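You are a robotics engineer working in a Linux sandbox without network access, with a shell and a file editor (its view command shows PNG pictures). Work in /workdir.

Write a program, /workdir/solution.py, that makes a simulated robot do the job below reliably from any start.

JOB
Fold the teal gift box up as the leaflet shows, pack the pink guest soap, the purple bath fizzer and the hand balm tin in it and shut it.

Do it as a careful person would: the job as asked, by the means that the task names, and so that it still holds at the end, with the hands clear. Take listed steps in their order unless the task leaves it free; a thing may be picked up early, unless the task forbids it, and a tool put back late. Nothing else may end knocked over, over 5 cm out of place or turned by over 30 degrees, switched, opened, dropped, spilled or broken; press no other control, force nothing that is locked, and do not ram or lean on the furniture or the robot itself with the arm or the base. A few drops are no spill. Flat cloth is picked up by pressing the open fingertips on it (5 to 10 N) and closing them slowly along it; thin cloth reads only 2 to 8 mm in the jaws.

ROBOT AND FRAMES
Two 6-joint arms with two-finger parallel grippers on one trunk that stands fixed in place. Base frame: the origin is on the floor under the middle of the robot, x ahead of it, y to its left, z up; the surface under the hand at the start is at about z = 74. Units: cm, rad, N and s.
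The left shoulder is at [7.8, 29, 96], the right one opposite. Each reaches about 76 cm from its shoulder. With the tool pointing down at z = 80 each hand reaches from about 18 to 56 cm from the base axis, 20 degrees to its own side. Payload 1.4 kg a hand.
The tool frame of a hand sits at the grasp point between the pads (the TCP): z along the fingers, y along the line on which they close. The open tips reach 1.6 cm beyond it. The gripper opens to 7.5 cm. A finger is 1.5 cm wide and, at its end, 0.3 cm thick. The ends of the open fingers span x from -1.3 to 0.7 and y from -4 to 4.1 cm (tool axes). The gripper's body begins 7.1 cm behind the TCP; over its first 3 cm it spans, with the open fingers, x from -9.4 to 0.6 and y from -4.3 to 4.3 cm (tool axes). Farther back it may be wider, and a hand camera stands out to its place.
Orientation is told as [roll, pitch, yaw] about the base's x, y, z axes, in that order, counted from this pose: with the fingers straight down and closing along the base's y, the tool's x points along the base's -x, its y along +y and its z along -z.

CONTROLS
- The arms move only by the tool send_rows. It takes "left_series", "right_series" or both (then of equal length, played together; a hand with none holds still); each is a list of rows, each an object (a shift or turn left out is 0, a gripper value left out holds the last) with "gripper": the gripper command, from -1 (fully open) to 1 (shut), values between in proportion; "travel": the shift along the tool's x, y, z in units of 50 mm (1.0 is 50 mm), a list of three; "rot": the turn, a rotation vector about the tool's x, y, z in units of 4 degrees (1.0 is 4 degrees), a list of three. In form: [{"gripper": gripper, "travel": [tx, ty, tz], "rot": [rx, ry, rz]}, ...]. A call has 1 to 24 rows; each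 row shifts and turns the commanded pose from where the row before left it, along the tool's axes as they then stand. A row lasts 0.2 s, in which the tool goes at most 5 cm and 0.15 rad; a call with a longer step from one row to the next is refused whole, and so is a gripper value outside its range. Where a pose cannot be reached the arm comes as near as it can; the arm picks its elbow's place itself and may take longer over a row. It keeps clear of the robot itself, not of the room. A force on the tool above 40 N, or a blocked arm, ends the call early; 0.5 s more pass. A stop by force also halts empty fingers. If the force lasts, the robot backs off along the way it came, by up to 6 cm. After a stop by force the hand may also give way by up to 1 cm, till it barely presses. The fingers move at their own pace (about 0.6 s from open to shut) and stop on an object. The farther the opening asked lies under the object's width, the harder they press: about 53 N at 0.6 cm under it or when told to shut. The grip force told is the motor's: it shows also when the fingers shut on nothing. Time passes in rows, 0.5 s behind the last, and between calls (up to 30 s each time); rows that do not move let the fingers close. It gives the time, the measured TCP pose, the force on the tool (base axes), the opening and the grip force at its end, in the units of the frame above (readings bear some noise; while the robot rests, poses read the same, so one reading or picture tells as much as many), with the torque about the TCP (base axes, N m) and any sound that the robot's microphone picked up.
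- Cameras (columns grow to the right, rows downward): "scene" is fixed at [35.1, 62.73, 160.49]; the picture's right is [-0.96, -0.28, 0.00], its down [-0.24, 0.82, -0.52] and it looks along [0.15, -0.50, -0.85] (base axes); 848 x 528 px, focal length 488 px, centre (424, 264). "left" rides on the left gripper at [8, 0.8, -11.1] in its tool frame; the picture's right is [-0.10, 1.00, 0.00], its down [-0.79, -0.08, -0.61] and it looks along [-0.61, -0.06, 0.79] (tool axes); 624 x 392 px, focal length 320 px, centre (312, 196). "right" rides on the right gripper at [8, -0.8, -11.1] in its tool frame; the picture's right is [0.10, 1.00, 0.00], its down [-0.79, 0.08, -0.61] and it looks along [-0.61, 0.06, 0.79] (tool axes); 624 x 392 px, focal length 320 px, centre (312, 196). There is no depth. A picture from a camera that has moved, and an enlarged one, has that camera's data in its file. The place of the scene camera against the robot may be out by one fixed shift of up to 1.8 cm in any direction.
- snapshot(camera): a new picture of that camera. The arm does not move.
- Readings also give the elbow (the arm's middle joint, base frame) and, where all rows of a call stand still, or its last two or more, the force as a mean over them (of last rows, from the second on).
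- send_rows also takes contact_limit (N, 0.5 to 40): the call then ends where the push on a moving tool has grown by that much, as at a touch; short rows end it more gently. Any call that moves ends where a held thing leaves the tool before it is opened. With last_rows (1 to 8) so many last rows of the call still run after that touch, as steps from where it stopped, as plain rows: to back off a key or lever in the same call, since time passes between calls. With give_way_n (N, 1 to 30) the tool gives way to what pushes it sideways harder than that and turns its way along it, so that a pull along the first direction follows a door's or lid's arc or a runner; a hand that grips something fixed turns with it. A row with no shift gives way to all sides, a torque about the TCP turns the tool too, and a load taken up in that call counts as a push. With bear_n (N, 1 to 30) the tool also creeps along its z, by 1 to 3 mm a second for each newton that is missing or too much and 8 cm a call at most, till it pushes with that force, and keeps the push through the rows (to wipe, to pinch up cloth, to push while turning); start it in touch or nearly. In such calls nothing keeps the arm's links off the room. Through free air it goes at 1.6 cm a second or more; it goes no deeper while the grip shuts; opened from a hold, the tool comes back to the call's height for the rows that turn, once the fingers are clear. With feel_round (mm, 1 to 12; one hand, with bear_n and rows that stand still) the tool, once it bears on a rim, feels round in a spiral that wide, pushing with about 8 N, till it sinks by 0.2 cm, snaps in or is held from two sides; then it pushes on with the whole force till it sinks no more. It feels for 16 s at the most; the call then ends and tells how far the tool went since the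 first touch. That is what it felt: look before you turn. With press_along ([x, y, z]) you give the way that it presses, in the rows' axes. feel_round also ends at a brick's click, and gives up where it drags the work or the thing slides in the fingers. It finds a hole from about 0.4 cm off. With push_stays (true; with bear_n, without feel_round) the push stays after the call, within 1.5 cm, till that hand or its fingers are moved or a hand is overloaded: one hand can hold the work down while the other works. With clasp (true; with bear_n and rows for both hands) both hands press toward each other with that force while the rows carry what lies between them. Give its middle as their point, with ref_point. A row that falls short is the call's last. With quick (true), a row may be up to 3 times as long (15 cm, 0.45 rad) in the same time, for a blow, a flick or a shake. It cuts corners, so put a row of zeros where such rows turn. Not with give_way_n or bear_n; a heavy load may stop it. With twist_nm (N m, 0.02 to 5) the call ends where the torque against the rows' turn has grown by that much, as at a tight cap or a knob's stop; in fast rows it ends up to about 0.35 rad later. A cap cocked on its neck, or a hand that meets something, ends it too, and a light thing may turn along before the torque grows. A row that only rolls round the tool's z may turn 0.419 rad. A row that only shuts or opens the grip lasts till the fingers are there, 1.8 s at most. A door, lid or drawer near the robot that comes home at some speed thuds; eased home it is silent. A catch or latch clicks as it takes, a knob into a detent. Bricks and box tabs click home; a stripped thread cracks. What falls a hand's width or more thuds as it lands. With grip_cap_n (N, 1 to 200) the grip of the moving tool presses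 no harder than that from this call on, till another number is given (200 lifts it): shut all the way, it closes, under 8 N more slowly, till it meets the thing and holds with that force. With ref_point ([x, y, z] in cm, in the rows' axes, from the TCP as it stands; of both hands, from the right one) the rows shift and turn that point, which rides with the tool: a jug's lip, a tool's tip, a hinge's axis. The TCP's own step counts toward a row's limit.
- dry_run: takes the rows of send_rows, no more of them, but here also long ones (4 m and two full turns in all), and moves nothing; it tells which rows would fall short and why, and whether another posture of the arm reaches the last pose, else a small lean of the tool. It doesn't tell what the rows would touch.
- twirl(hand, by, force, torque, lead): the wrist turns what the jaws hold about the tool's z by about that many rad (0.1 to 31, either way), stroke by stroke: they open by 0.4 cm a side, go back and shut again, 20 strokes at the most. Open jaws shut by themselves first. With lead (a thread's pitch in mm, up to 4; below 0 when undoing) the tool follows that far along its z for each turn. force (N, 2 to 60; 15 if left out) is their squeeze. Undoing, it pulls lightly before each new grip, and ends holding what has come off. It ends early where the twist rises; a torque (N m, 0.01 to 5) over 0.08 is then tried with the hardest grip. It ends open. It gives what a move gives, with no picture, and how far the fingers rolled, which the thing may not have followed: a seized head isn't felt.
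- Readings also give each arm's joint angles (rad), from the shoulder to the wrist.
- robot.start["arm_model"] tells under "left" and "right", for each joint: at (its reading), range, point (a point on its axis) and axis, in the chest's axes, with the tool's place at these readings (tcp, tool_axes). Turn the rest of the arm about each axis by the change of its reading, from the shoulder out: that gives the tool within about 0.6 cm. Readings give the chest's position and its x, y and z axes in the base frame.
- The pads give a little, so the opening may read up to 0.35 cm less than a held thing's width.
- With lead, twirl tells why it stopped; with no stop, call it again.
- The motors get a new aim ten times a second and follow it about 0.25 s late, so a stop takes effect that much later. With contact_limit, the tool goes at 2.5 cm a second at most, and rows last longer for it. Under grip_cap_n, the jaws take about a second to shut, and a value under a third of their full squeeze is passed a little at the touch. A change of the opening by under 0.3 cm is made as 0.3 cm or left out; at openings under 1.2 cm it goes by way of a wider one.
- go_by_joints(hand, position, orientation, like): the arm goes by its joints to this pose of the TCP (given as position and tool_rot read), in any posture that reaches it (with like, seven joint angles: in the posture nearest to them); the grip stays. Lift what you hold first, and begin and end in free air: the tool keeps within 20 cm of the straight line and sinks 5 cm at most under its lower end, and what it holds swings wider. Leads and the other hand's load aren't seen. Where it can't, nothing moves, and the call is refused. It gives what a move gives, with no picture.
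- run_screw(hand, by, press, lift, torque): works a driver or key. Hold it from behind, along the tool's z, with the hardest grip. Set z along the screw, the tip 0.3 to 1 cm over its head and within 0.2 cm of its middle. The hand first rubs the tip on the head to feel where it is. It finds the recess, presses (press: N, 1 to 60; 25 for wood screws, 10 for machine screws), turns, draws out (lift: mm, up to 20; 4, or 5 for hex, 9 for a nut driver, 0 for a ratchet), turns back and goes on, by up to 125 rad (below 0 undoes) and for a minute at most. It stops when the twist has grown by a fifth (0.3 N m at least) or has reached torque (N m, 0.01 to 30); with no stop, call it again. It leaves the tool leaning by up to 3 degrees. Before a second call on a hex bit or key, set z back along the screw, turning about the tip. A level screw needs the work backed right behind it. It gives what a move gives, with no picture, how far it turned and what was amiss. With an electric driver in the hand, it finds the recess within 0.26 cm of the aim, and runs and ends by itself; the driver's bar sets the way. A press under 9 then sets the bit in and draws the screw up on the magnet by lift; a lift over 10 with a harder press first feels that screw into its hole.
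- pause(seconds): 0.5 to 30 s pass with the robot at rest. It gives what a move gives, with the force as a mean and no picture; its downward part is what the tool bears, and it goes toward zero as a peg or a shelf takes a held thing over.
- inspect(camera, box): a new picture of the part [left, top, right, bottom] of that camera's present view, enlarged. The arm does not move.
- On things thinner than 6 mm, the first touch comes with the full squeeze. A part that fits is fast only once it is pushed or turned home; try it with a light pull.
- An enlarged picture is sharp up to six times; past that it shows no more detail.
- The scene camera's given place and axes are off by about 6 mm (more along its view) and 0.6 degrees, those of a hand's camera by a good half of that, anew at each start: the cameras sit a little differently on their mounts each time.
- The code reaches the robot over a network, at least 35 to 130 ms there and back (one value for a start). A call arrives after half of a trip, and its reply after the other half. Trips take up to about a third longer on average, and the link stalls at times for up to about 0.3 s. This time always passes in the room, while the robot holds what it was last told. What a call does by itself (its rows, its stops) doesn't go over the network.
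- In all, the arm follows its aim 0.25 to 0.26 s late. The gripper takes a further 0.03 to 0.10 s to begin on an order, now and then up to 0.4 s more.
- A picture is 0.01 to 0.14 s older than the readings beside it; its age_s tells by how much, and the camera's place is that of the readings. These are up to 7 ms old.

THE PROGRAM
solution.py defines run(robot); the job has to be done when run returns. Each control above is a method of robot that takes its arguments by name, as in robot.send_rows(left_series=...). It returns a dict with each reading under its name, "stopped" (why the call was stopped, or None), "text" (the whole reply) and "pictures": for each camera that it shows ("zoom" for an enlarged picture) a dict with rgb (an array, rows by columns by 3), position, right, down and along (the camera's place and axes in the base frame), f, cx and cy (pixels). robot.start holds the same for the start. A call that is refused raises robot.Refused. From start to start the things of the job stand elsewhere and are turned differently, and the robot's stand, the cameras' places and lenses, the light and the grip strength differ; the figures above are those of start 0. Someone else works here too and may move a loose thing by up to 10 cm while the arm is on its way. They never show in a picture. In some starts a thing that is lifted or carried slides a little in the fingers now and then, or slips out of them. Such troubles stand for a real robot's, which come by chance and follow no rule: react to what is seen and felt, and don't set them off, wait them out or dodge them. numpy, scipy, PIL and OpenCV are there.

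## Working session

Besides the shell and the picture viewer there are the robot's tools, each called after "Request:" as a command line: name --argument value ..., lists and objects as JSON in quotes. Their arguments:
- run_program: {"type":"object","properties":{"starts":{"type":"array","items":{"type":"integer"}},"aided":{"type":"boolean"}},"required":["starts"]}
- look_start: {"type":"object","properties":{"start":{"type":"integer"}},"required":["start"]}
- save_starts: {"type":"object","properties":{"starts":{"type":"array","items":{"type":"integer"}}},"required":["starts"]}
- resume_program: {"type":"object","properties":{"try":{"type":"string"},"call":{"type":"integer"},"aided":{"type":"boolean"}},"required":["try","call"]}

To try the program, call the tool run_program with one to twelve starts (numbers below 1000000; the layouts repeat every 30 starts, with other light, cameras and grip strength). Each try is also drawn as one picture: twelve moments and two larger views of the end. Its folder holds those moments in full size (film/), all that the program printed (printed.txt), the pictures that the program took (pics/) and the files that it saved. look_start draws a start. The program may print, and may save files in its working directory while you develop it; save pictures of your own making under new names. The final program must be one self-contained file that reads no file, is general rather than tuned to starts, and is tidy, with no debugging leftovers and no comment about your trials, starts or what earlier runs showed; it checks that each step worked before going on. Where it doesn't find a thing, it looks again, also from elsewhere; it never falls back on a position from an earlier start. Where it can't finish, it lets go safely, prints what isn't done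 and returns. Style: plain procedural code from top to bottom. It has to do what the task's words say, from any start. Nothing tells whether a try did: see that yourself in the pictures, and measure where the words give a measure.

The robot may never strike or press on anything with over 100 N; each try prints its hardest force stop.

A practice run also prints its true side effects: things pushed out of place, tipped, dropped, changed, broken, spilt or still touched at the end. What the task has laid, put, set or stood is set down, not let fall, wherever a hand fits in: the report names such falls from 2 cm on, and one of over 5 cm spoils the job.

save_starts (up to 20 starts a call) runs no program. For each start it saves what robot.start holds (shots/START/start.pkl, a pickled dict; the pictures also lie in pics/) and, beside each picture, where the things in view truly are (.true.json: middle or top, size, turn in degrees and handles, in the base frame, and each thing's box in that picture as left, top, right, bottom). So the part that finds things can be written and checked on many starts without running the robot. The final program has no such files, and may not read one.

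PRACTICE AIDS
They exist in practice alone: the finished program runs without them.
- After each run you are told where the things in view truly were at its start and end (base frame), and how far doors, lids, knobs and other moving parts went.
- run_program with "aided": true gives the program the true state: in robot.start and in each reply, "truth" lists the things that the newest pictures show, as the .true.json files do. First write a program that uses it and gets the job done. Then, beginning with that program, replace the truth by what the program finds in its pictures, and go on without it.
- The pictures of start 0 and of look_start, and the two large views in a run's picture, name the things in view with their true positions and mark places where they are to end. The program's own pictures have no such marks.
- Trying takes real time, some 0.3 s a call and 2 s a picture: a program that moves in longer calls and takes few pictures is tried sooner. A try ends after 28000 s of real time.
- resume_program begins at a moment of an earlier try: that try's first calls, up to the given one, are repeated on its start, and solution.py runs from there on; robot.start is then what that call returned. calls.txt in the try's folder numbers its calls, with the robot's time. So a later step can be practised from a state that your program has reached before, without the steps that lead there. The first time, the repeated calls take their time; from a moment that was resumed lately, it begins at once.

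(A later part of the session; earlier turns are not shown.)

Request:
run_program --starts '[211,225,229,230,238,213,222,227,234,216]'

```text
start 211: the program ran to its end; ended at 991 s after 448 calls; force stops 0; side effects: none; picture: runs/100_start211/film.png
truly, at the start (base frame, cm): teal gift box middle [54.2, 24.8, 74.1], turned 31.0 degrees; pink guest soap middle [62.9, -3.1, 75.2], turned -98.0 degrees; teal gift box inside top [54.1, 25.0, 74.3], turned 31.0 degrees; purple bath fizzer middle [51.6, -2.7, 75.1], turned -151.0 degrees; hand balm tin middle [66.6, -12.1, 75.0], turned 176.0 degrees; teal gift box left side middle [43.6, 18.5, 74.1], turned to 0.0 degrees (shut 90.0, open 0.0); teal gift box left back ear middle [38.1, 27.7, 74.1], turned to 0.0 degrees (shut 90.0, open 0.0); teal gift box left front ear middle [49.2, 9.3, 74.1], turned to -0.0 degrees (shut 90.0, open 0.0); teal gift box left lid wing middle [33.4, 37.4, 74.1], turned to 0.0 degrees (shut 90.0, open 0.0); teal gift box back wall middle [48.6, 34.1, 74.1], turned to -0.0 degrees (shut 90.0, open 0.0); teal gift box front wall middle [59.8, 15.5, 74.1], turned to -0.0 degrees (shut 90.0, open 0.0); teal gift box lid middle [43.2, 42.9, 74.1], turned to 0.0 degrees (shut 90.0, open 0.0); teal gift box wall top middle [61.3, 13.0, 74.1], turned to -0.0 degrees (shut 90.0, open 0.0); teal gift box inner wall middle [62.8, 10.5, 74.1], turned to -0.0 degrees (shut 90.0, open 0.0); teal gift box lid flap middle [38.2, 51.3, 74.1], turned to 0.0 degrees (shut 90.0, open 0.0); teal gift box right side middle [64.7, 31.2, 74.1], turned to 0.0 degrees (shut 90.0, open 0.0)
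truly, at the end (base frame, cm): teal gift box left side middle [36.9, -6.2, 76.8], turned to 89.8 degrees (shut 90.0, open 0.0); teal gift box left lid wing middle [37.7, -5.8, 77.2], turned to 98.8 degrees (shut 90.0, open 0.0); teal gift box left back ear middle [39.3, 1.8, 76.8], turned to 89.5 degrees (shut 90.0, open 0.0); teal gift box lid middle [46.5, -4.9, 79.2], turned to 93.8 degrees (shut 90.0, open 0.0); teal gift box wall top middle [47.1, -13.4, 79.4], turned to 92.0 degrees (shut 90.0, open 0.0); teal gift box lid flap middle [47.0, -12.6, 76.8], turned to 86.0 degrees (shut 90.0, open 0.0); teal gift box inner wall middle [47.1, -13.0, 76.8], turned to 87.2 degrees (shut 90.0, open 0.0); teal gift box front wall middle [47.1, -13.8, 76.8], turned to 89.5 degrees (shut 90.0, open 0.0); teal gift box back wall middle [46.0, 2.7, 76.8], turned to 87.8 degrees (shut 90.0, open 0.0); teal gift box right side middle [56.2, -4.9, 76.8], turned to 89.8 degrees (shut 90.0, open 0.0)
truly, parts that move: teal gift box left side turns from 90 (shut) to 0 (open) degrees: 0 at the start, -4.9 to 161.3 on the way, 89.8 at the end; teal gift box left back ear turns from 90 (shut) to 0 (open) degrees: 0 at the start, -78.9 to 146.7 on the way, 89.5 at the end; teal gift box left front ear turns from 90 (shut) to 0 (open) degrees: -0 at the start, -78.9 to 150.2 on the way, 89.6 at the end; teal gift box left lid wing turns from 90 (shut) to 0 (open) degrees: 0 at the start, 0 to 172 on the way, 98.8 at the end; teal gift box back wall turns from 90 (shut) to 0 (open) degrees: -0 at the start, -0.9 to 90.5 on the way, 87.8 at the end; teal gift box front wall turns from 90 (shut) to 0 (open) degrees: -0 at the start, -0.6 to 90.5 on the way, 89.5 at the end; teal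 gift box lid turns from 90 (shut) to 0 (open) degrees: 0 at the start, -1.3 to 94.2 on the way, 93.8 at the end; teal gift box wall top turns from 90 (shut) to 0 (open) degrees: -0 at the start, -0.1 to 97.4 on the way, 92 at the end
The box is folded, packed and shut.

start 225: the program ran to its end; ended at 1094 s after 504 calls; force stops 0; side effects: none; picture: runs/100_start225/film.png
truly, at the start (base frame, cm): teal gift box middle [49.4, 32.4, 74.1], turned 151.0 degrees; pink guest soap middle [51.5, -7.3, 75.2], turned -18.0 degrees; teal gift box inside top [49.3, 32.3, 74.3], turned 151.0 degrees; purple bath fizzer middle [55.6, -17.1, 75.1], turned 145.0 degrees; hand balm tin middle [67.4, 4.8, 75.0], turned 108.0 degrees; teal gift box right back ear middle [33.4, 28.9, 74.1], turned to 0.0 degrees (shut 90.0, open 0.0); teal gift box right lid wing middle [29.2, 19.0, 74.1], turned to 0.0 degrees (shut 90.0, open 0.0); teal gift box back wall middle [44.2, 22.9, 74.1], turned to -0.0 degrees (shut 90.0, open 0.0); teal gift box lid middle [39.2, 13.9, 74.1], turned to -0.0 degrees (shut 90.0, open 0.0); teal gift box right side middle [38.6, 38.4, 74.1], turned to 0.0 degrees (shut 90.0, open 0.0); teal gift box lid flap middle [34.4, 5.3, 74.1], turned to 0.0 degrees (shut 90.0, open 0.0); teal gift box left back ear middle [55.0, 17.1, 74.1], turned to 0.0 degrees (shut 90.0, open 0.0); teal gift box left lid wing middle [48.9, 8.2, 74.1], turned to 0.0 degrees (shut 90.0, open 0.0); teal gift box right front ear middle [43.8, 47.8, 74.1], turned to -0.0 degrees (shut 90.0, open 0.0); teal gift box left side middle [60.2, 26.5, 74.1], turned to -0.0 degrees (shut 90.0, open 0.0); teal gift box front wall middle [54.6, 41.9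, 74.1], turned to -0.0 degrees (shut 90.0, open 0.0)
truly, at the end (base frame, cm): teal gift box left lid wing middle [32.7, -6.2, 77.3], turned to 98.4 degrees (shut 90.0, open 0.0); teal gift box left side middle [32.0, -6.6, 76.8], turned to 89.7 degrees (shut 90.0, open 0.0); teal gift box lid middle [41.6, -5.6, 79.3], turned to 93.2 degrees (shut 90.0, open 0.0); teal gift box left back ear middle [34.7, 1.3, 76.8], turned to 89.5 degrees (shut 90.0, open 0.0); teal gift box wall top middle [41.9, -14.1, 79.5], turned to 84.1 degrees (shut 90.0, open 0.0); teal gift box lid flap middle [41.9, -13.3, 77.0], turned to 86.6 degrees (shut 90.0, open 0.0); teal gift box inner wall middle [41.9, -13.8, 76.9], turned to 95.0 degrees (shut 90.0, open 0.0); teal gift box front wall middle [41.9, -14.5, 76.8], turned to 89.5 degrees (shut 90.0, open 0.0); teal gift box back wall middle [41.4, 2.0, 76.8], turned to 87.7 degrees (shut 90.0, open 0.0); teal gift box right side middle [51.3, -6.0, 76.8], turned to 89.9 degrees (shut 90.0, open 0.0)
truly, parts that move: teal gift box right back ear turns from 90 (shut) to 0 (open) degrees: 0 at the start, -78.9 to 118.6 on the way, 89.5 at the end; teal gift box right lid wing turns from 90 (shut) to 0 (open) degrees: 0 at the start, 0 to 172 on the way, 98.7 at the end; teal gift box back wall turns from 90 (shut) to 0 (open) degrees: -0 at the start, -1 to 90.5 on the way, 87.7 at the end; teal gift box lid turns from 90 (shut) to 0 (open) degrees: -0 at the start, -1 to 94.4 on the way, 93.2 at the end; teal gift box right side turns from 90 (shut) to 0 (open) degrees: 0 at the start, 0 to 161.5 on the way, 89.9 at the end; teal gift box lid flap turns from 90 (shut) to 0 (open) degrees: 0 at the start, 0 to 136.1 on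 the way, 86.6 at the end; teal gift box left back ear turns from 90 (shut) to 0 (open) degrees: 0 at the start, -78.9 to 144.3 on the way, 89.5 at the end; teal gift box left lid wing turns from 90 (shut) to 0 (open) degrees: 0 at the start, 0 to 171.9 on the way, 98.4 at the end
The box is folded, packed and shut.

start 229: the program ran to its end; ended at 943 s after 445 calls; force stops 0; side effects: none; picture: runs/100_start229/film.png
truly, at the start (base frame, cm): teal gift box middle [44.6, 3.5, 74.1], turned 31.0 degrees; pink guest soap middle [63.0, -29.8, 75.2], turned 112.0 degrees; teal gift box inside top [44.6, 3.6, 74.3], turned 31.0 degrees; purple bath fizzer middle [37.5, -24.0, 75.1], turned -78.0 degrees; hand balm tin middle [50.2, -27.7, 75.0], turned 166.0 degrees; teal gift box left back ear middle [28.6, 6.4, 74.1], turned to 0.0 degrees (shut 90.0, open 0.0); teal gift box back wall middle [39.1, 12.8, 74.1], turned to -0.0 degrees (shut 90.0, open 0.0); teal gift box left side middle [34.1, -2.8, 74.1], turned to 0.0 degrees (shut 90.0, open 0.0); teal gift box left lid wing middle [24.0, 16.1, 74.1], turned to 0.0 degrees (shut 90.0, open 0.0); teal gift box lid middle [33.8, 21.6, 74.1], turned to -0.0 degrees (shut 90.0, open 0.0); teal gift box right back ear middle [49.7, 19.0, 74.1], turned to 0.0 degrees (shut 90.0, open 0.0); teal gift box left front ear middle [39.6, -12.1, 74.1], turned to -0.0 degrees (shut 90.0, open 0.0); teal gift box front wall middle [50.2, -5.8, 74.1], turned to -0.0 degrees (shut 90.0, open 0.0); teal gift box lid flap middle [28.8, 30.1, 74.1], turned to 0.0 degrees (shut 90.0, open 0.0); teal gift box right lid wing middle [43.3, 27.7, 74.1], turned to 0.0 degrees (shut 90.0, open 0.0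); teal gift box right side middle [55.2, 9.8, 74.1], turned to 0.0 degrees (shut 90.0, open 0.0)
truly, at the end (base frame, cm): teal gift box left lid wing middle [32.5, -5.9, 77.1], turned to 98.1 degrees (shut 90.0, open 0.0); teal gift box left side middle [31.8, -6.4, 76.8], turned to 89.7 degrees (shut 90.0, open 0.0); teal gift box lid middle [41.3, -5.1, 79.2], turned to 94.3 degrees (shut 90.0, open 0.0); teal gift box left back ear middle [34.1, 1.6, 76.8], turned to 89.5 degrees (shut 90.0, open 0.0); teal gift box wall top middle [41.9, -13.6, 79.4], turned to 93.8 degrees (shut 90.0, open 0.0); teal gift box lid flap middle [41.9, -12.8, 76.7], turned to 85.4 degrees (shut 90.0, open 0.0); teal gift box inner wall middle [41.9, -13.2, 76.8], turned to 85.4 degrees (shut 90.0, open 0.0); teal gift box front wall middle [42.0, -13.9, 76.8], turned to 89.5 degrees (shut 90.0, open 0.0); teal gift box back wall middle [40.8, 2.5, 76.8], turned to 87.8 degrees (shut 90.0, open 0.0); teal gift box right side middle [51.0, -5.1, 76.8], turned to 90.3 degrees (shut 90.0, open 0.0)
truly, parts that move: teal gift box left back ear turns from 90 (shut) to 0 (open) degrees: 0 at the start, -78.9 to 152.8 on the way, 89.5 at the end; teal gift box back wall turns from 90 (shut) to 0 (open) degrees: -0 at the start, -1.6 to 90.5 on the way, 87.8 at the end; teal gift box left side turns from 90 (shut) to 0 (open) degrees: 0 at the start, 0 to 161.5 on the way, 89.7 at the end; teal gift box left lid wing turns from 90 (shut) to 0 (open) degrees: 0 at the start, 0 to 171.3 on the way, 98.1 at the end; teal gift box lid turns from 90 (shut) to 0 (open) degrees: -0 at the start, -1.1 to 94.7 on the way, 94.3 at the end; teal gift box right back ear turns from 90 (shut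) to 0 (open) degrees: 0 at the start, -78.9 to 115.7 on the way, 89.5 at the end; teal gift box left front ear turns from 90 (shut) to 0 (open) degrees: -0 at the start, -78.9 to 153.2 on the way, 89.6 at the end; teal gift box front wall turns from 90 (shut) to 0 (open) degrees: -0 at the start, -1.1 to 90.5 on the way, 89.5 at the end
The box is folded, packed and shut.

start 230: the program ran to its end; ended at 974 s after 455 calls; force stops 0; side effects: none; picture: runs/100_start230/film.png
truly, at the start (base frame, cm): teal gift box middle [41.7, 17.9, 74.1], turned -4.0 degrees; pink guest soap middle [69.2, -14.9, 75.2], turned -91.0 degrees; teal gift box inside top [41.7, 18.0, 74.3], turned -4.0 degrees; purple bath fizzer middle [50.2, -19.8, 75.1], turned -136.0 degrees; hand balm tin middle [59.8, -9.0, 75.0], turned -117.0 degrees; teal gift box left side middle [29.4, 18.8, 74.1], turned to 0.0 degrees (shut 90.0, open 0.0); teal gift box left front ear middle [28.6, 8.0, 74.1], turned to -0.0 degrees (shut 90.0, open 0.0); teal gift box front wall middle [40.9, 7.1, 74.1], turned to -0.0 degrees (shut 90.0, open 0.0); teal gift box wall top middle [40.7, 4.1, 74.1], turned to -0.0 degrees (shut 90.0, open 0.0); teal gift box left back ear middle [30.2, 29.5, 74.1], turned to 0.0 degrees (shut 90.0, open 0.0); teal gift box inner wall middle [40.5, 1.1, 74.1], turned to -0.0 degrees (shut 90.0, open 0.0); teal gift box back wall middle [42.5, 28.7, 74.1], turned to -0.0 degrees (shut 90.0, open 0.0); teal gift box right side middle [54.0, 17.0, 74.1], turned to 0.0 degrees (shut 90.0, open 0.0); teal gift box right front ear middle [53.2, 6.2, 74.1], turned to -0.0 degrees (shut 90.0, open 0.0); teal gift box left lid wing middle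 [32.1, 40.1, 74.1], turned to 0.0 degrees (shut 90.0, open 0.0); teal gift box right back ear middle [54.7, 27.7, 74.1], turned to 0.0 degrees (shut 90.0, open 0.0)
truly, at the end (base frame, cm): teal gift box middle [41.8, -6.4, 74.1], turned 3.0 degrees; teal gift box left lid wing middle [32.9, -6.4, 77.1], turned to 98.5 degrees (shut 90.0, open 0.0); teal gift box left side middle [32.2, -6.9, 76.8], turned to 89.7 degrees (shut 90.0, open 0.0); teal gift box lid middle [41.8, -5.7, 79.2], turned to 94.4 degrees (shut 90.0, open 0.0); teal gift box left back ear middle [34.7, 1.1, 76.8], turned to 89.5 degrees (shut 90.0, open 0.0); teal gift box wall top middle [42.2, -14.3, 79.4], turned to 93.1 degrees (shut 90.0, open 0.0); teal gift box inner wall middle [42.2, -13.9, 76.8], turned to 86.1 degrees (shut 90.0, open 0.0); teal gift box lid flap middle [42.2, -13.5, 76.7], turned to 85.4 degrees (shut 90.0, open 0.0); teal gift box front wall middle [42.2, -14.6, 76.8], turned to 89.5 degrees (shut 90.0, open 0.0); teal gift box back wall middle [41.4, 1.8, 76.8], turned to 87.8 degrees (shut 90.0, open 0.0); teal gift box right side middle [51.5, -6.0, 76.8], turned to 89.7 degrees (shut 90.0, open 0.0)
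truly, parts that move: teal gift box left side turns from 90 (shut) to 0 (open) degrees: 0 at the start, 0 to 161.4 on the way, 89.7 at the end; teal gift box left front ear turns from 90 (shut) to 0 (open) degrees: -0 at the start, -78.9 to 148.9 on the way, 89.6 at the end; teal gift box front wall turns from 90 (shut) to 0 (open) degrees: -0 at the start, -0.8 to 90.5 on the way, 89.5 at the end; teal gift box wall top turns from 90 (shut) to 0 (open) degrees: -0 at the start, -0.1 to 97.2 on the way, 93.1 at the end; teal gift box left back ear turns from 90 (shut) to 0 (open) degrees: 0 at the start, -78.9 to 153 on the way, 89.5 at the end; teal gift box inner wall turns from 90 (shut) to 0 (open) degrees: -0 at the start, -0 to 108.3 on the way, 86.1 at the end; teal gift box back wall turns from 90 (shut) to 0 (open) degrees: -0 at the start, -0.9 to 90.5 on the way, 87.8 at the end; teal gift box right side turns from 90 (shut) to 0 (open) degrees: 0 at the start, 0 to 161.4 on the way, 89.7 at the end
Trouble with starting a crease of the lid: stopped in row 10 (right hand): the held thing left the tool; the commanded pose is now the measured one.
The box is folded, packed and shut.

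start 238: the program ran to its end; ended at 949 s after 439 calls; force stops 0; side effects: none; picture: runs/100_start238/film.png
truly, at the start (base frame, cm): teal gift box middle [39.7, 27.4, 74.1], turned 31.0 degrees; pink guest soap middle [34.3, -5.8, 75.2], turned -86.0 degrees; teal gift box inside top [39.6, 27.5, 74.3], turned 31.0 degrees; purple bath fizzer middle [47.7, -1.5, 75.1], turned 93.0 degrees; hand balm tin middle [63.7, 10.9, 75.0], turned 24.0 degrees; teal gift box left front ear middle [34.8, 11.8, 74.1], turned to -0.0 degrees (shut 90.0, open 0.0); teal gift box left side middle [29.2, 21.0, 74.1], turned to 0.0 degrees (shut 90.0, open 0.0); teal gift box left back ear middle [23.6, 30.2, 74.1], turned to 0.0 degrees (shut 90.0, open 0.0); teal gift box back wall middle [34.1, 36.6, 74.1], turned to -0.0 degrees (shut 90.0, open 0.0); teal gift box left lid wing middle [19.0, 39.9, 74.1], turned to 0.0 degrees (shut 90.0, open 0.0); teal gift box lid middle [28.8, 45.5, 74.1], turned to -0.0 degrees (shut 90.0, open 0.0); teal gift box front wall middle [45.3, 18.1, 74.1], turned to -0.0 degrees (shut 90.0, open 0.0); teal gift box inner wall middle [48.4, 13.0, 74.1], turned to -0.0 degrees (shut 90.0, open 0.0); teal gift box wall top middle [46.9, 15.5, 74.1], turned to -0.0 degrees (shut 90.0, open 0.0); teal gift box right side middle [50.3, 33.7, 74.1], turned to -0.0 degrees (shut 90.0, open 0.0); teal gift box right back ear middle [44.7, 42.9, 74.1], turned to 0.0 degrees (shut 90.0, open 0.0)
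truly, at the end (base frame, cm): teal gift box left lid wing middle [32.3, -6.1, 77.5], turned to 98.7 degrees (shut 90.0, open 0.0); teal gift box left side middle [31.5, -6.5, 76.8], turned to 89.7 degrees (shut 90.0, open 0.0); teal gift box lid middle [41.1, -5.2, 79.5], turned to 92.0 degrees (shut 90.0, open 0.0); teal gift box left back ear middle [33.9, 1.5, 76.8], turned to 89.5 degrees (shut 90.0, open 0.0); teal gift box wall top middle [41.7, -13.8, 79.4], turned to 93.8 degrees (shut 90.0, open 0.0); teal gift box lid flap middle [41.6, -12.9, 77.3], turned to 87.7 degrees (shut 90.0, open 0.0); teal gift box inner wall middle [41.6, -13.4, 76.8], turned to 85.4 degrees (shut 90.0, open 0.0); teal gift box front wall middle [41.7, -14.1, 76.8], turned to 89.5 degrees (shut 90.0, open 0.0); teal gift box back wall middle [40.6, 2.3, 76.8], turned to 87.6 degrees (shut 90.0, open 0.0); teal gift box right side middle [50.8, -5.3, 76.8], turned to 89.9 degrees (shut 90.0, open 0.0)
truly, parts that move: teal gift box left front ear turns from 90 (shut) to 0 (open) degrees: -0 at the start, -78.9 to 151.4 on the way, 89.6 at the end; teal gift box left side turns from 90 (shut) to 0 (open) degrees: 0 at the start, 0 to 161.6 on the way, 89.7 at the end; teal gift box left back ear turns from 90 (shut) to 0 (open) degrees: 0 at the start, -78.9 to 156.8 on the way, 89.5 at the end; teal gift box back wall turns from 90 (shut) to 0 (open) degrees: -0 at the start, -2.3 to 90.5 on the way, 87.6 at the end; teal gift box left lid wing turns from 90 (shut) to 0 (open) degrees: 0 at the start, 0 to 172 on the way, 98.7 at the end; teal gift box lid turns from 90 (shut) to 0 (open) degrees: -0 at the start, -1.1 to 94.4 on the way, 92 at the end; teal gift box front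 wall turns from 90 (shut) to 0 (open) degrees: -0 at the start, -0.9 to 90.5 on the way, 89.5 at the end; teal gift box inner wall turns from 90 (shut) to 0 (open) degrees: -0 at the start, -0 to 108 on the way, 85.4 at the end
The box is folded, packed and shut.

start 213: the program ran to its end; ended at 875 s after 406 calls; force stops 0; side effects: none; picture: runs/100_start213/film.png
truly, at the start (base frame, cm): teal gift box middle [48.8, 18.4, 74.1], turned 22.0 degrees; pink guest soap middle [57.4, -26.8, 75.2], turned -153.0 degrees; teal gift box inside top [48.7, 18.6, 74.3], turned 22.0 degrees; purple bath fizzer middle [56.6, -13.9, 75.1], turned 150.0 degrees; hand balm tin middle [66.9, -18.8, 75.0], turned 170.0 degrees; teal gift box left side middle [37.4, 13.8, 74.1], turned to 0.0 degrees (shut 90.0, open 0.0); teal gift box left back ear middle [33.4, 23.8, 74.1], turned to 0.0 degrees (shut 90.0, open 0.0); teal gift box left front ear middle [41.4, 3.9, 74.1], turned to -0.0 degrees (shut 90.0, open 0.0); teal gift box left lid wing middle [30.4, 34.2, 74.1], turned to 0.0 degrees (shut 90.0, open 0.0); teal gift box back wall middle [44.8, 28.5, 74.1], turned to -0.0 degrees (shut 90.0, open 0.0); teal gift box front wall middle [52.8, 8.4, 74.1], turned to -0.0 degrees (shut 90.0, open 0.0); teal gift box wall top middle [54.0, 5.6, 74.1], turned to -0.0 degrees (shut 90.0, open 0.0); teal gift box lid middle [40.9, 38.0, 74.1], turned to -0.0 degrees (shut 90.0, open 0.0); teal gift box inner wall middle [55.0, 2.9, 74.1], turned to -0.0 degrees (shut 90.0, open 0.0); teal gift box right side middle [60.2, 23.0, 74.1], turned to 0.0 degrees (shut 90.0, open 0.0); teal gift box right back ear middle [56.2, 33.0, 74.1],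 turned to 0.0 degrees (shut 90.0, open 0.0)
truly, at the end (base frame, cm): teal gift box left side middle [33.4, -7.1, 76.8], turned to 89.7 degrees (shut 90.0, open 0.0); teal gift box left lid wing middle [34.1, -6.6, 77.1], turned to 98.5 degrees (shut 90.0, open 0.0); teal gift box left back ear middle [36.1, 0.8, 76.8], turned to 89.5 degrees (shut 90.0, open 0.0); teal gift box lid middle [43.0, -6.2, 79.1], turned to 94.6 degrees (shut 90.0, open 0.0); teal gift box wall top middle [43.2, -14.7, 79.5], turned to 83.4 degrees (shut 90.0, open 0.0); teal gift box inner wall middle [43.2, -14.3, 76.9], turned to 95.8 degrees (shut 90.0, open 0.0); teal gift box lid flap middle [43.2, -13.9, 76.6], turned to 85.2 degrees (shut 90.0, open 0.0); teal gift box front wall middle [43.2, -15.0, 76.8], turned to 89.5 degrees (shut 90.0, open 0.0); teal gift box back wall middle [42.9, 1.4, 76.8], turned to 87.8 degrees (shut 90.0, open 0.0); teal gift box right side middle [52.7, -6.7, 76.8], turned to 90.2 degrees (shut 90.0, open 0.0)
truly, parts that move: teal gift box left side turns from 90 (shut) to 0 (open) degrees: 0 at the start, -5.4 to 161.3 on the way, 89.7 at the end; teal gift box left back ear turns from 90 (shut) to 0 (open) degrees: 0 at the start, -78.9 to 147.1 on the way, 89.5 at the end; teal gift box left front ear turns from 90 (shut) to 0 (open) degrees: -0 at the start, -78.9 to 153.6 on the way, 89.6 at the end; teal gift box left lid wing turns from 90 (shut) to 0 (open) degrees: 0 at the start, 0 to 172 on the way, 98.5 at the end; teal gift box back wall turns from 90 (shut) to 0 (open) degrees: -0 at the start, -1.8 to 90.5 on the way, 87.8 at the end; teal gift box front wall turns from 90 (shut) to 0 (open) degrees: -0 at the start, -1.4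 to 90.5 on the way, 89.5 at the end; teal gift box wall top turns from 90 (shut) to 0 (open) degrees: -0 at the start, -0 to 97.1 on the way, 83.4 at the end; teal gift box lid turns from 90 (shut) to 0 (open) degrees: -0 at the start, -1.3 to 94.6 on the way, 94.6 at the end
The box is folded, packed and shut.

start 222: the program ran to its end; ended at 917 s after 425 calls; force stops 0; side effects: none; picture: runs/100_start222/film.png
truly, at the start (base frame, cm): teal gift box middle [46.6, 1.7, 74.1], turned 16.0 degrees; pink guest soap middle [33.2, -24.7, 75.2], turned 127.0 degrees; teal gift box inside top [46.6, 1.8, 74.3], turned 16.0 degrees; purple bath fizzer middle [53.7, -24.5, 75.1], turned 91.0 degrees; hand balm tin middle [66.7, -18.0, 75.0], turned -74.0 degrees; teal gift box left back ear middle [31.9, 8.7, 74.1], turned to 0.0 degrees (shut 90.0, open 0.0); teal gift box left side middle [34.7, -1.7, 74.1], turned to 0.0 degrees (shut 90.0, open 0.0); teal gift box left lid wing middle [30.0, 19.3, 74.1], turned to 0.0 degrees (shut 90.0, open 0.0); teal gift box left front ear middle [37.6, -12.0, 74.1], turned to -0.0 degrees (shut 90.0, open 0.0); teal gift box back wall middle [43.7, 12.1, 74.1], turned to -0.0 degrees (shut 90.0, open 0.0); teal gift box lid middle [40.9, 22.0, 74.1], turned to 0.0 degrees (shut 90.0, open 0.0); teal gift box front wall middle [49.5, -8.8, 74.1], turned to -0.0 degrees (shut 90.0, open 0.0); teal gift box wall top middle [50.3, -11.6, 74.1], turned to -0.0 degrees (shut 90.0, open 0.0); teal gift box inner wall middle [51.1, -14.5, 74.1], turned to -0.0 degrees (shut 90.0, open 0.0); teal gift box lid flap middle [38.3, 31.5, 74.1], turned to 0.0 degrees (shut 90.0, open 0.0); teal gift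 box right back ear middle [55.5, 15.3, 74.1], turned to 0.0 degrees (shut 90.0, open 0.0)
truly, at the end (base frame, cm): teal gift box left lid wing middle [31.4, -7.3, 77.3], turned to 98.7 degrees (shut 90.0, open 0.0); teal gift box left side middle [30.7, -7.7, 76.8], turned to 89.7 degrees (shut 90.0, open 0.0); teal gift box lid middle [40.3, -6.6, 79.4], turned to 92.9 degrees (shut 90.0, open 0.0); teal gift box left back ear middle [33.3, 0.2, 76.8], turned to 89.5 degrees (shut 90.0, open 0.0); teal gift box wall top middle [40.6, -15.2, 79.4], turned to 93.7 degrees (shut 90.0, open 0.0); teal gift box lid flap middle [40.6, -14.4, 77.1], turned to 86.9 degrees (shut 90.0, open 0.0); teal gift box inner wall middle [40.6, -14.8, 76.8], turned to 85.5 degrees (shut 90.0, open 0.0); teal gift box front wall middle [40.6, -15.5, 76.8], turned to 89.5 degrees (shut 90.0, open 0.0); teal gift box back wall middle [40.0, 0.9, 76.8], turned to 87.7 degrees (shut 90.0, open 0.0); teal gift box right side middle [50.0, -7.0, 76.8], turned to 90.1 degrees (shut 90.0, open 0.0)
truly, parts that move: teal gift box left back ear turns from 90 (shut) to 0 (open) degrees: 0 at the start, -78.9 to 159.6 on the way, 89.5 at the end; teal gift box left side turns from 90 (shut) to 0 (open) degrees: 0 at the start, 0 to 161.7 on the way, 89.7 at the end; teal gift box left lid wing turns from 90 (shut) to 0 (open) degrees: 0 at the start, 0 to 171.5 on the way, 98.7 at the end; teal gift box left front ear turns from 90 (shut) to 0 (open) degrees: -0 at the start, -78.9 to 149.3 on the way, 89.6 at the end; teal gift box back wall turns from 90 (shut) to 0 (open) degrees: -0 at the start, -0.9 to 90.5 on the way, 87.7 at the end; teal gift box lid turns from 90 (shut) to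 0 (open) degrees: 0 at the start, -1.4 to 93.6 on the way, 92.9 at the end; teal gift box front wall turns from 90 (shut) to 0 (open) degrees: -0 at the start, -1.4 to 90.5 on the way, 89.5 at the end; teal gift box wall top turns from 90 (shut) to 0 (open) degrees: -0 at the start, -0.1 to 97.1 on the way, 93.7 at the end
The box is folded, packed and shut.

start 227: the program ran to its end; ended at 917 s after 433 calls; force stops 0; side effects: none; picture: runs/100_start227/film.png
truly, at the start (base frame, cm): teal gift box middle [45.2, 3.5, 74.1], turned 33.0 degrees; pink guest soap middle [30.5, -16.9, 75.2], turned -63.0 degrees; teal gift box inside top [45.1, 3.6, 74.3], turned 33.0 degrees; purple bath fizzer middle [30.9, -26.8, 75.1], turned 47.0 degrees; hand balm tin middle [64.7, -18.5, 75.0], turned 150.0 degrees; teal gift box left back ear middle [29.0, 5.7, 74.1], turned to 0.0 degrees (shut 90.0, open 0.0); teal gift box left lid wing middle [24.1, 15.3, 74.1], turned to 0.0 degrees (shut 90.0, open 0.0); teal gift box left side middle [34.9, -3.3, 74.1], turned to 0.0 degrees (shut 90.0, open 0.0); teal gift box back wall middle [39.3, 12.5, 74.1], turned to -0.0 degrees (shut 90.0, open 0.0); teal gift box left front ear middle [40.8, -12.3, 74.1], turned to -0.0 degrees (shut 90.0, open 0.0); teal gift box lid middle [33.7, 21.2, 74.1], turned to 0.0 degrees (shut 90.0, open 0.0); teal gift box lid flap middle [28.3, 29.4, 74.1], turned to 0.0 degrees (shut 90.0, open 0.0); teal gift box front wall middle [51.1, -5.6, 74.1], turned to -0.0 degrees (shut 90.0, open 0.0); teal gift box wall top middle [52.8, -8.1, 74.1], turned to -0.0 degrees (shut 90.0, open 0.0); teal gift box right back ear middle [49.7, 19.2, 74.1], turned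 to 0.0 degrees (shut 90.0, open 0.0); teal gift box inner wall middle [54.4, -10.6, 74.1], turned to -0.0 degrees (shut 90.0, open 0.0)
truly, at the end (base frame, cm): teal gift box left lid wing middle [31.6, -6.9, 77.1], turned to 98.4 degrees (shut 90.0, open 0.0); teal gift box left side middle [30.8, -7.4, 76.8], turned to 89.7 degrees (shut 90.0, open 0.0); teal gift box lid middle [40.5, -6.3, 79.2], turned to 94.4 degrees (shut 90.0, open 0.0); teal gift box left back ear middle [33.5, 0.6, 76.8], turned to 89.5 degrees (shut 90.0, open 0.0); teal gift box wall top middle [40.7, -14.9, 79.4], turned to 93.5 degrees (shut 90.0, open 0.0); teal gift box inner wall middle [40.7, -14.5, 76.8], turned to 85.8 degrees (shut 90.0, open 0.0); teal gift box lid flap middle [40.7, -14.1, 76.6], turned to 85.3 degrees (shut 90.0, open 0.0); teal gift box front wall middle [40.7, -15.2, 76.8], turned to 89.5 degrees (shut 90.0, open 0.0); teal gift box back wall middle [40.2, 1.2, 76.8], turned to 87.8 degrees (shut 90.0, open 0.0); teal gift box right side middle [50.1, -6.7, 76.8], turned to 90.1 degrees (shut 90.0, open 0.0)
truly, parts that move: teal gift box left back ear turns from 90 (shut) to 0 (open) degrees: 0 at the start, -78.9 to 159.2 on the way, 89.5 at the end; teal gift box left lid wing turns from 90 (shut) to 0 (open) degrees: 0 at the start, 0 to 172 on the way, 98.4 at the end; teal gift box left side turns from 90 (shut) to 0 (open) degrees: 0 at the start, 0 to 161.7 on the way, 89.7 at the end; teal gift box back wall turns from 90 (shut) to 0 (open) degrees: -0 at the start, -1 to 90.5 on the way, 87.8 at the end; teal gift box left front ear turns from 90 (shut) to 0 (open) degrees: -0 at the start, -78.9 to 147.1 on the way, 89.6 at the end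; teal gift box lid turns from 90 (shut) to 0 (open) degrees: 0 at the start, -1.2 to 94.7 on the way, 94.4 at the end; teal gift box lid flap turns from 90 (shut) to 0 (open) degrees: 0 at the start, 0 to 128 on the way, 85.3 at the end; teal gift box front wall turns from 90 (shut) to 0 (open) degrees: -0 at the start, -0.8 to 90.5 on the way, 89.5 at the end
Trouble with the soap: stopped in row 6 (right hand): the held thing left the tool; the commanded pose is now the measured one.
The box is folded, packed and shut.

start 234: the program ran to its end; ended at 966 s after 457 calls; force stops 0; side effects: none; picture: runs/100_start234/film.png
truly, at the start (base frame, cm): teal gift box middle [37.8, 15.4, 74.1], turned -11.0 degrees; pink guest soap middle [31.9, -9.1, 75.2], turned -78.0 degrees; teal gift box inside top [37.9, 15.6, 74.3], turned -11.0 degrees; purple bath fizzer middle [23.6, -4.3, 75.1], turned 38.0 degrees; hand balm tin middle [47.2, -12.9, 75.0], turned 87.0 degrees; teal gift box inner wall middle [34.8, -1.0, 74.1], turned to -0.0 degrees (shut 90.0, open 0.0); teal gift box wall top middle [35.3, 1.8, 74.1], turned to -0.0 degrees (shut 90.0, open 0.0); teal gift box left side middle [25.7, 17.7, 74.1], turned to 0.0 degrees (shut 90.0, open 0.0); teal gift box front wall middle [35.9, 4.8, 74.1], turned to -0.0 degrees (shut 90.0, open 0.0); teal gift box left front ear middle [23.8, 7.1, 74.1], turned to -0.0 degrees (shut 90.0, open 0.0); teal gift box right front ear middle [48.0, 2.6, 74.1], turned to -0.0 degrees (shut 90.0, open 0.0); teal gift box back wall middle [39.8, 26.1, 74.1], turned to -0.0 degrees (shut 90.0, open 0.0); teal gift box left back ear middle [27.7, 28.2, 74.1], turned to 0.0 degrees (shut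 90.0, open 0.0); teal gift box right side middle [50.0, 13.2, 74.1], turned to 0.0 degrees (shut 90.0, open 0.0); teal gift box right back ear middle [51.9, 23.8, 74.1], turned to 0.0 degrees (shut 90.0, open 0.0); teal gift box lid middle [41.7, 36.2, 74.1], turned to 0.0 degrees (shut 90.0, open 0.0)
truly, at the end (base frame, cm): teal gift box left lid wing middle [32.2, -6.0, 77.3], turned to 98.4 degrees (shut 90.0, open 0.0); teal gift box left side middle [31.4, -6.4, 76.8], turned to 89.7 degrees (shut 90.0, open 0.0); teal gift box lid middle [41.1, -5.2, 79.3], turned to 93.1 degrees (shut 90.0, open 0.0); teal gift box left back ear middle [34.0, 1.6, 76.8], turned to 89.5 degrees (shut 90.0, open 0.0); teal gift box wall top middle [41.5, -13.7, 79.4], turned to 92.2 degrees (shut 90.0, open 0.0); teal gift box lid flap middle [41.5, -12.9, 77.0], turned to 86.7 degrees (shut 90.0, open 0.0); teal gift box inner wall middle [41.5, -13.4, 76.8], turned to 87.1 degrees (shut 90.0, open 0.0); teal gift box front wall middle [41.5, -14.1, 76.8], turned to 89.5 degrees (shut 90.0, open 0.0); teal gift box back wall middle [40.7, 2.4, 76.8], turned to 87.7 degrees (shut 90.0, open 0.0); teal gift box right side middle [50.8, -5.4, 76.8], turned to 89.7 degrees (shut 90.0, open 0.0)
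truly, parts that move: teal gift box inner wall turns from 90 (shut) to 0 (open) degrees: -0 at the start, -0 to 109.2 on the way, 87.1 at the end; teal gift box wall top turns from 90 (shut) to 0 (open) degrees: -0 at the start, -0 to 97.7 on the way, 92.2 at the end; teal gift box left side turns from 90 (shut) to 0 (open) degrees: 0 at the start, 0 to 161.6 on the way, 89.7 at the end; teal gift box front wall turns from 90 (shut) to 0 (open) degrees: -0 at the start, -1 to 90.5 on the way, 89.5 at the end; teal gift box left front ear turns from 90 (shut) to 0 (open) degrees: -0 at the start, -78.9 to 157.8 on the way, 89.6 at the end; teal gift box right front ear turns from 90 (shut) to 0 (open) degrees: -0 at the start, -78.9 to 122.2 on the way, 89.6 at the end; teal gift box back wall turns from 90 (shut) to 0 (open) degrees: -0 at the start, -0.8 to 90.5 on the way, 87.7 at the end; teal gift box left back ear turns from 90 (shut) to 0 (open) degrees: 0 at the start, -78.9 to 161.3 on the way, 89.5 at the end
Trouble with the soap: stopped in row 10 (right hand): the held thing left the tool; the commanded pose is now the measured one.
Trouble with the tin: stopped in row 5 (right hand): the held thing left the tool; the commanded pose is now the measured one.
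The box is folded, packed and shut.

start 216: the program ran to its end; ended at 898 s after 427 calls; force stops 0; side effects: none; picture: runs/100_start216/film.png
truly, at the start (base frame, cm): teal gift box middle [41.8, 10.7, 74.1], turned 22.0 degrees; pink guest soap middle [35.2, -20.5, 75.2], turned 167.0 degrees; teal gift box inside top [41.7, 10.8, 74.3], turned 22.0 degrees; purple bath fizzer middle [34.1, -35.7, 75.1], turned 1.0 degrees; hand balm tin middle [60.3, -18.3, 75.0], turned -156.0 degrees; teal gift box left side middle [30.4, 6.0, 74.1], turned to 0.0 degrees (shut 90.0, open 0.0); teal gift box left front ear middle [34.5, -4.0, 74.1], turned to -0.0 degrees (shut 90.0, open 0.0); teal gift box left back ear middle [26.3, 15.9, 74.1], turned to 0.0 degrees (shut 90.0, open 0.0); teal gift box inner wall middle [48.2, -4.8, 74.1], turned to -0.0 degrees (shut 90.0, open 0.0); teal gift box front wall middle [45.9, 0.7, 74.1], turned to -0.0 degrees (shut 90.0, open 0.0); teal gift box wall top middle [47.1, -2.1, 74.1], turned to -0.0 degrees (shut 90.0, open 0.0); teal gift box back wall middle [37.7, 20.7, 74.1], turned to -0.0 degrees (shut 90.0, open 0.0); teal gift box left lid wing middle [23.2, 26.2, 74.1], turned to 0.0 degrees (shut 90.0, open 0.0); teal gift box lid middle [33.7, 30.2, 74.1], turned to 0.0 degrees (shut 90.0, open 0.0); teal gift box right side middle [53.2, 15.4, 74.1], turned to 0.0 degrees (shut 90.0, open 0.0); teal gift box right front ear middle [57.3, 5.4, 74.1], turned to -0.0 degrees (shut 90.0, open 0.0)
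truly, at the end (base frame, cm): teal gift box left lid wing middle [31.5, -5.8, 77.3], turned to 98.5 degrees (shut 90.0, open 0.0); teal gift box left side middle [30.7, -6.3, 76.8], turned to 89.7 degrees (shut 90.0, open 0.0); teal gift box lid middle [40.3, -5.0, 79.3], turned to 93.4 degrees (shut 90.0, open 0.0); teal gift box left back ear middle [33.2, 1.7, 76.8], turned to 89.5 degrees (shut 90.0, open 0.0); teal gift box wall top middle [40.8, -13.5, 79.4], turned to 92.0 degrees (shut 90.0, open 0.0); teal gift box lid flap middle [40.8, -12.7, 76.9], turned to 86.4 degrees (shut 90.0, open 0.0); teal gift box inner wall middle [40.8, -13.2, 76.8], turned to 87.2 degrees (shut 90.0, open 0.0); teal gift box front wall middle [40.8, -13.9, 76.8], turned to 89.5 degrees (shut 90.0, open 0.0); teal gift box back wall middle [39.9, 2.5, 76.8], turned to 87.7 degrees (shut 90.0, open 0.0); teal gift box right side middle [50.0, -5.1, 76.8], turned to 90.0 degrees (shut 90.0, open 0.0)
truly, parts that move: teal gift box left side turns from 90 (shut) to 0 (open) degrees: 0 at the start, 0 to 161.5 on the way, 89.7 at the end; teal gift box left front ear turns from 90 (shut) to 0 (open) degrees: -0 at the start, -78.9 to 148.4 on the way, 89.6 at the end; teal gift box left back ear turns from 90 (shut) to 0 (open) degrees: 0 at the start, -78.9 to 159.2 on the way, 89.5 at the end; teal gift box inner wall turns from 90 (shut) to 0 (open) degrees: -0 at the start, -0 to 110.1 on the way, 87.2 at the end; teal gift box front wall turns from 90 (shut) to 0 (open) degrees: -0 at the start, -0.6 to 90.5 on the way, 89.5 at the end; teal gift box wall top turns from 90 (shut) to 0 (open) degrees: -0 at the start, -0.1 to 97.2 on the way, 92 at the end; teal gift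 box back wall turns from 90 (shut) to 0 (open) degrees: -0 at the start, -1.1 to 90.5 on the way, 87.7 at the end; teal gift box left lid wing turns from 90 (shut) to 0 (open) degrees: 0 at the start, 0 to 171.8 on the way, 98.5 at the end
Trouble with the front wall: the tabs didn't click.
The box is folded, packed and shut.
```

```bash
cd /workdir; ls runs/100_start216/film; ls runs/100_start216/pics/*.png | tail -14; cat > verify.py <<'E'
import sys,glob,cv2,numpy as np
rows=[]
for r in sorted(glob.glob(f'/workdir/runs/{sys.argv[1]}_*')):
    pics=sorted(glob.glob(r+'/pics/*_right.png'),key=lambda p:int(p.split('/')[-1].split('_')[0]))
    def pink(p):
        im=cv2.imread(p); h=cv2.cvtColor(im,cv2.COLOR_BGR2HSV)
        return ((h[...,0]>125)&(h[...,0]<178)&(h[...,1]>50)&(h[...,2]>70)).sum()
    k=next((p for p in pics[::-1][:14] if pink(p)>350),pics[-5])
    a=cv2.resize(cv2.imread(k),(400,250),interpolation=cv2.INTER_AREA); b=cv2.resize(cv2.imread(pics[-1]),(400,250),interpolation=cv2.INTER_AREA)
    cv2.putText(a,r.split('/')[-1]+' '+k.split('/')[-1][:4],(4,16),0,.5,(0,255,255),1)
    rows.append(np.hstack([a,b]))
if len(rows)%2: rows.append(rows[0]*0)
cv2.imwrite('/tmp/verify.png',np.vstack([np.hstack(rows[i:i+2]) for i in range(0,len(rows),2)]))
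E
python3 verify.py 100
```

```text
00_0s.png
01_34s.png
02_63s.png
03_99s.png
04_149s.png
05_213s.png
06_266s.png
07_384s.png
08_530s.png
09_693s.png
10_769s.png
11_898s.png
runs/100_start216/pics/406_right.png
runs/100_start216/pics/414_left.png
runs/100_start216/pics/415_right.png
runs/100_start216/pics/417_right.png
runs/100_start216/pics/419_right.png
runs/100_start216/pics/428_right.png
runs/100_start216/pics/430_right.png
runs/100_start216/pics/438_right.png
runs/100_start216/pics/440_right.png
runs/100_start216/pics/449_right.png
runs/100_start216/pics/451_left.png
runs/100_start216/pics/452_right.png
runs/100_start216/pics/478_left.png
runs/100_start216/pics/479_right.png
```

View /tmp/verify.png

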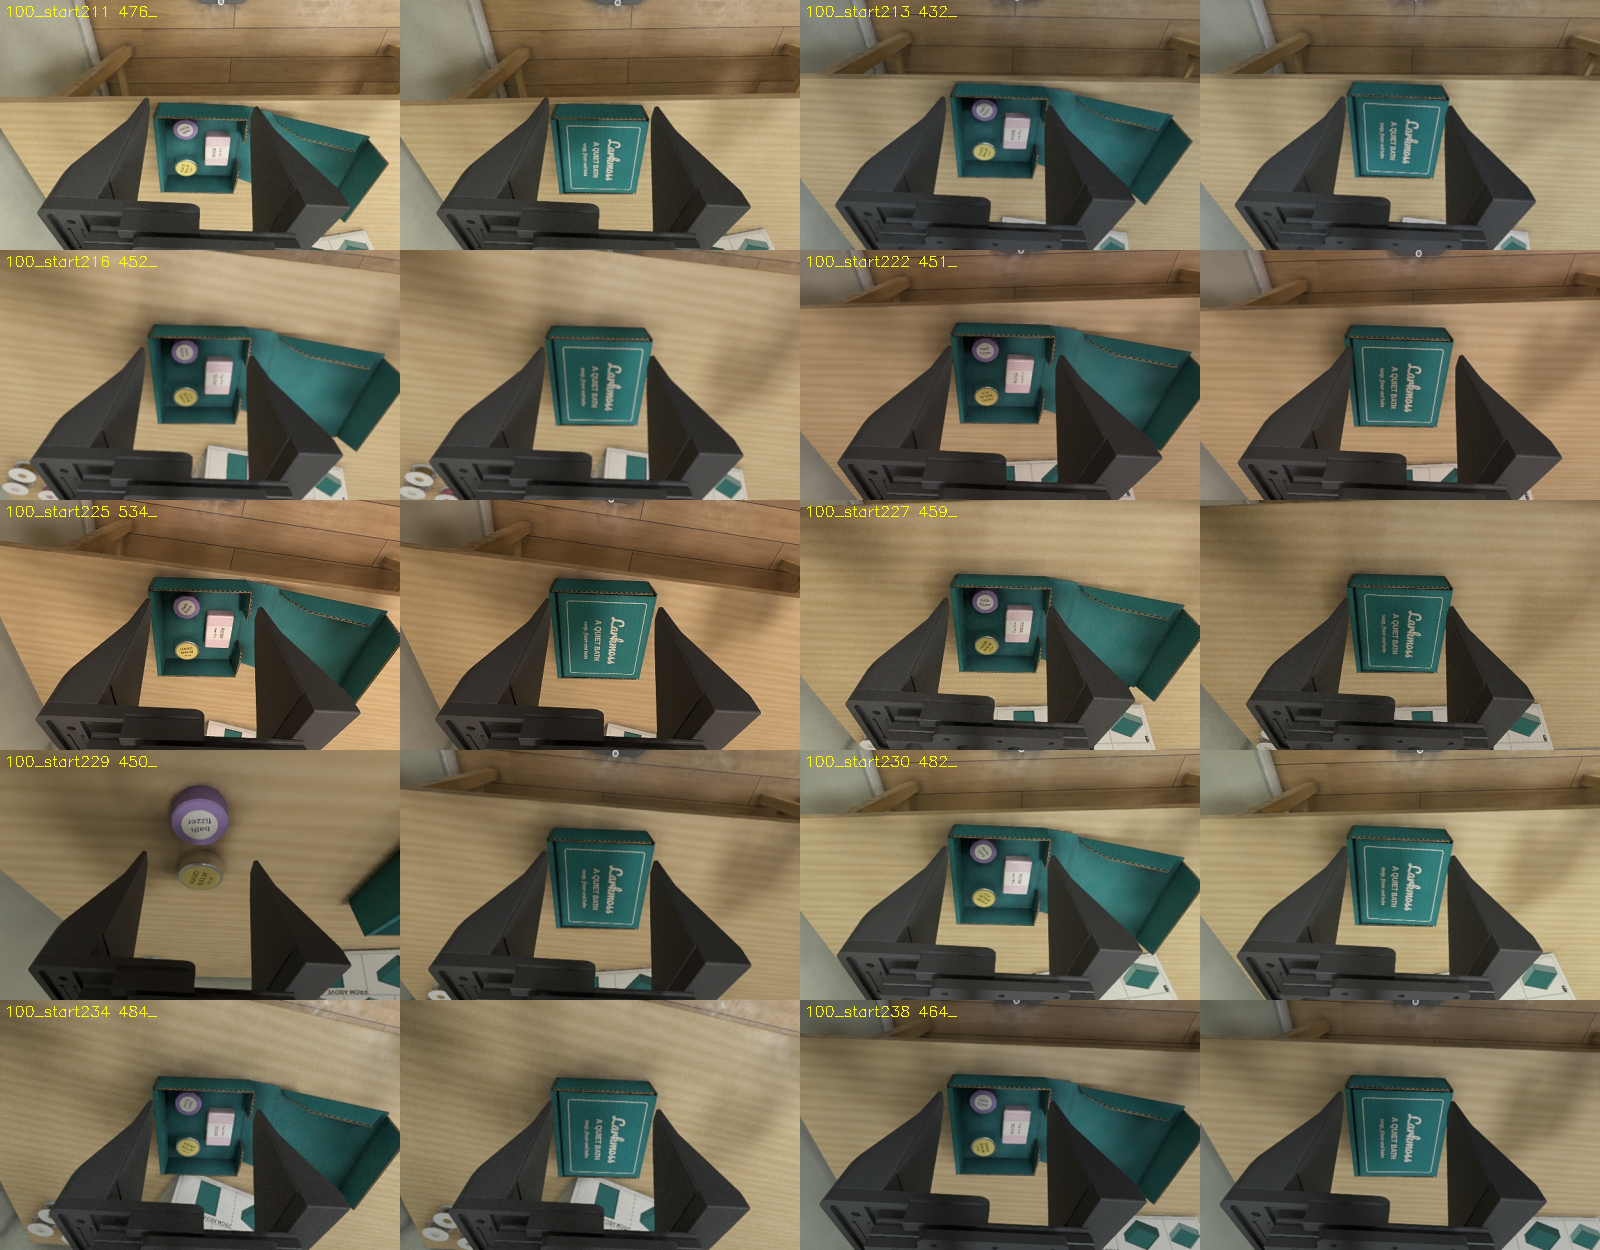

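```bash
cd /workdir; sed -i 's/    k=next((p for p in.*/    k=pics[-2]/' verify.py; cp $(ls runs/100_start229/pics/*_right.png | tail -2 | head -1) /tmp/v229.png; cmp solution.py old/clean_100.py
```

```text
(no output)
```

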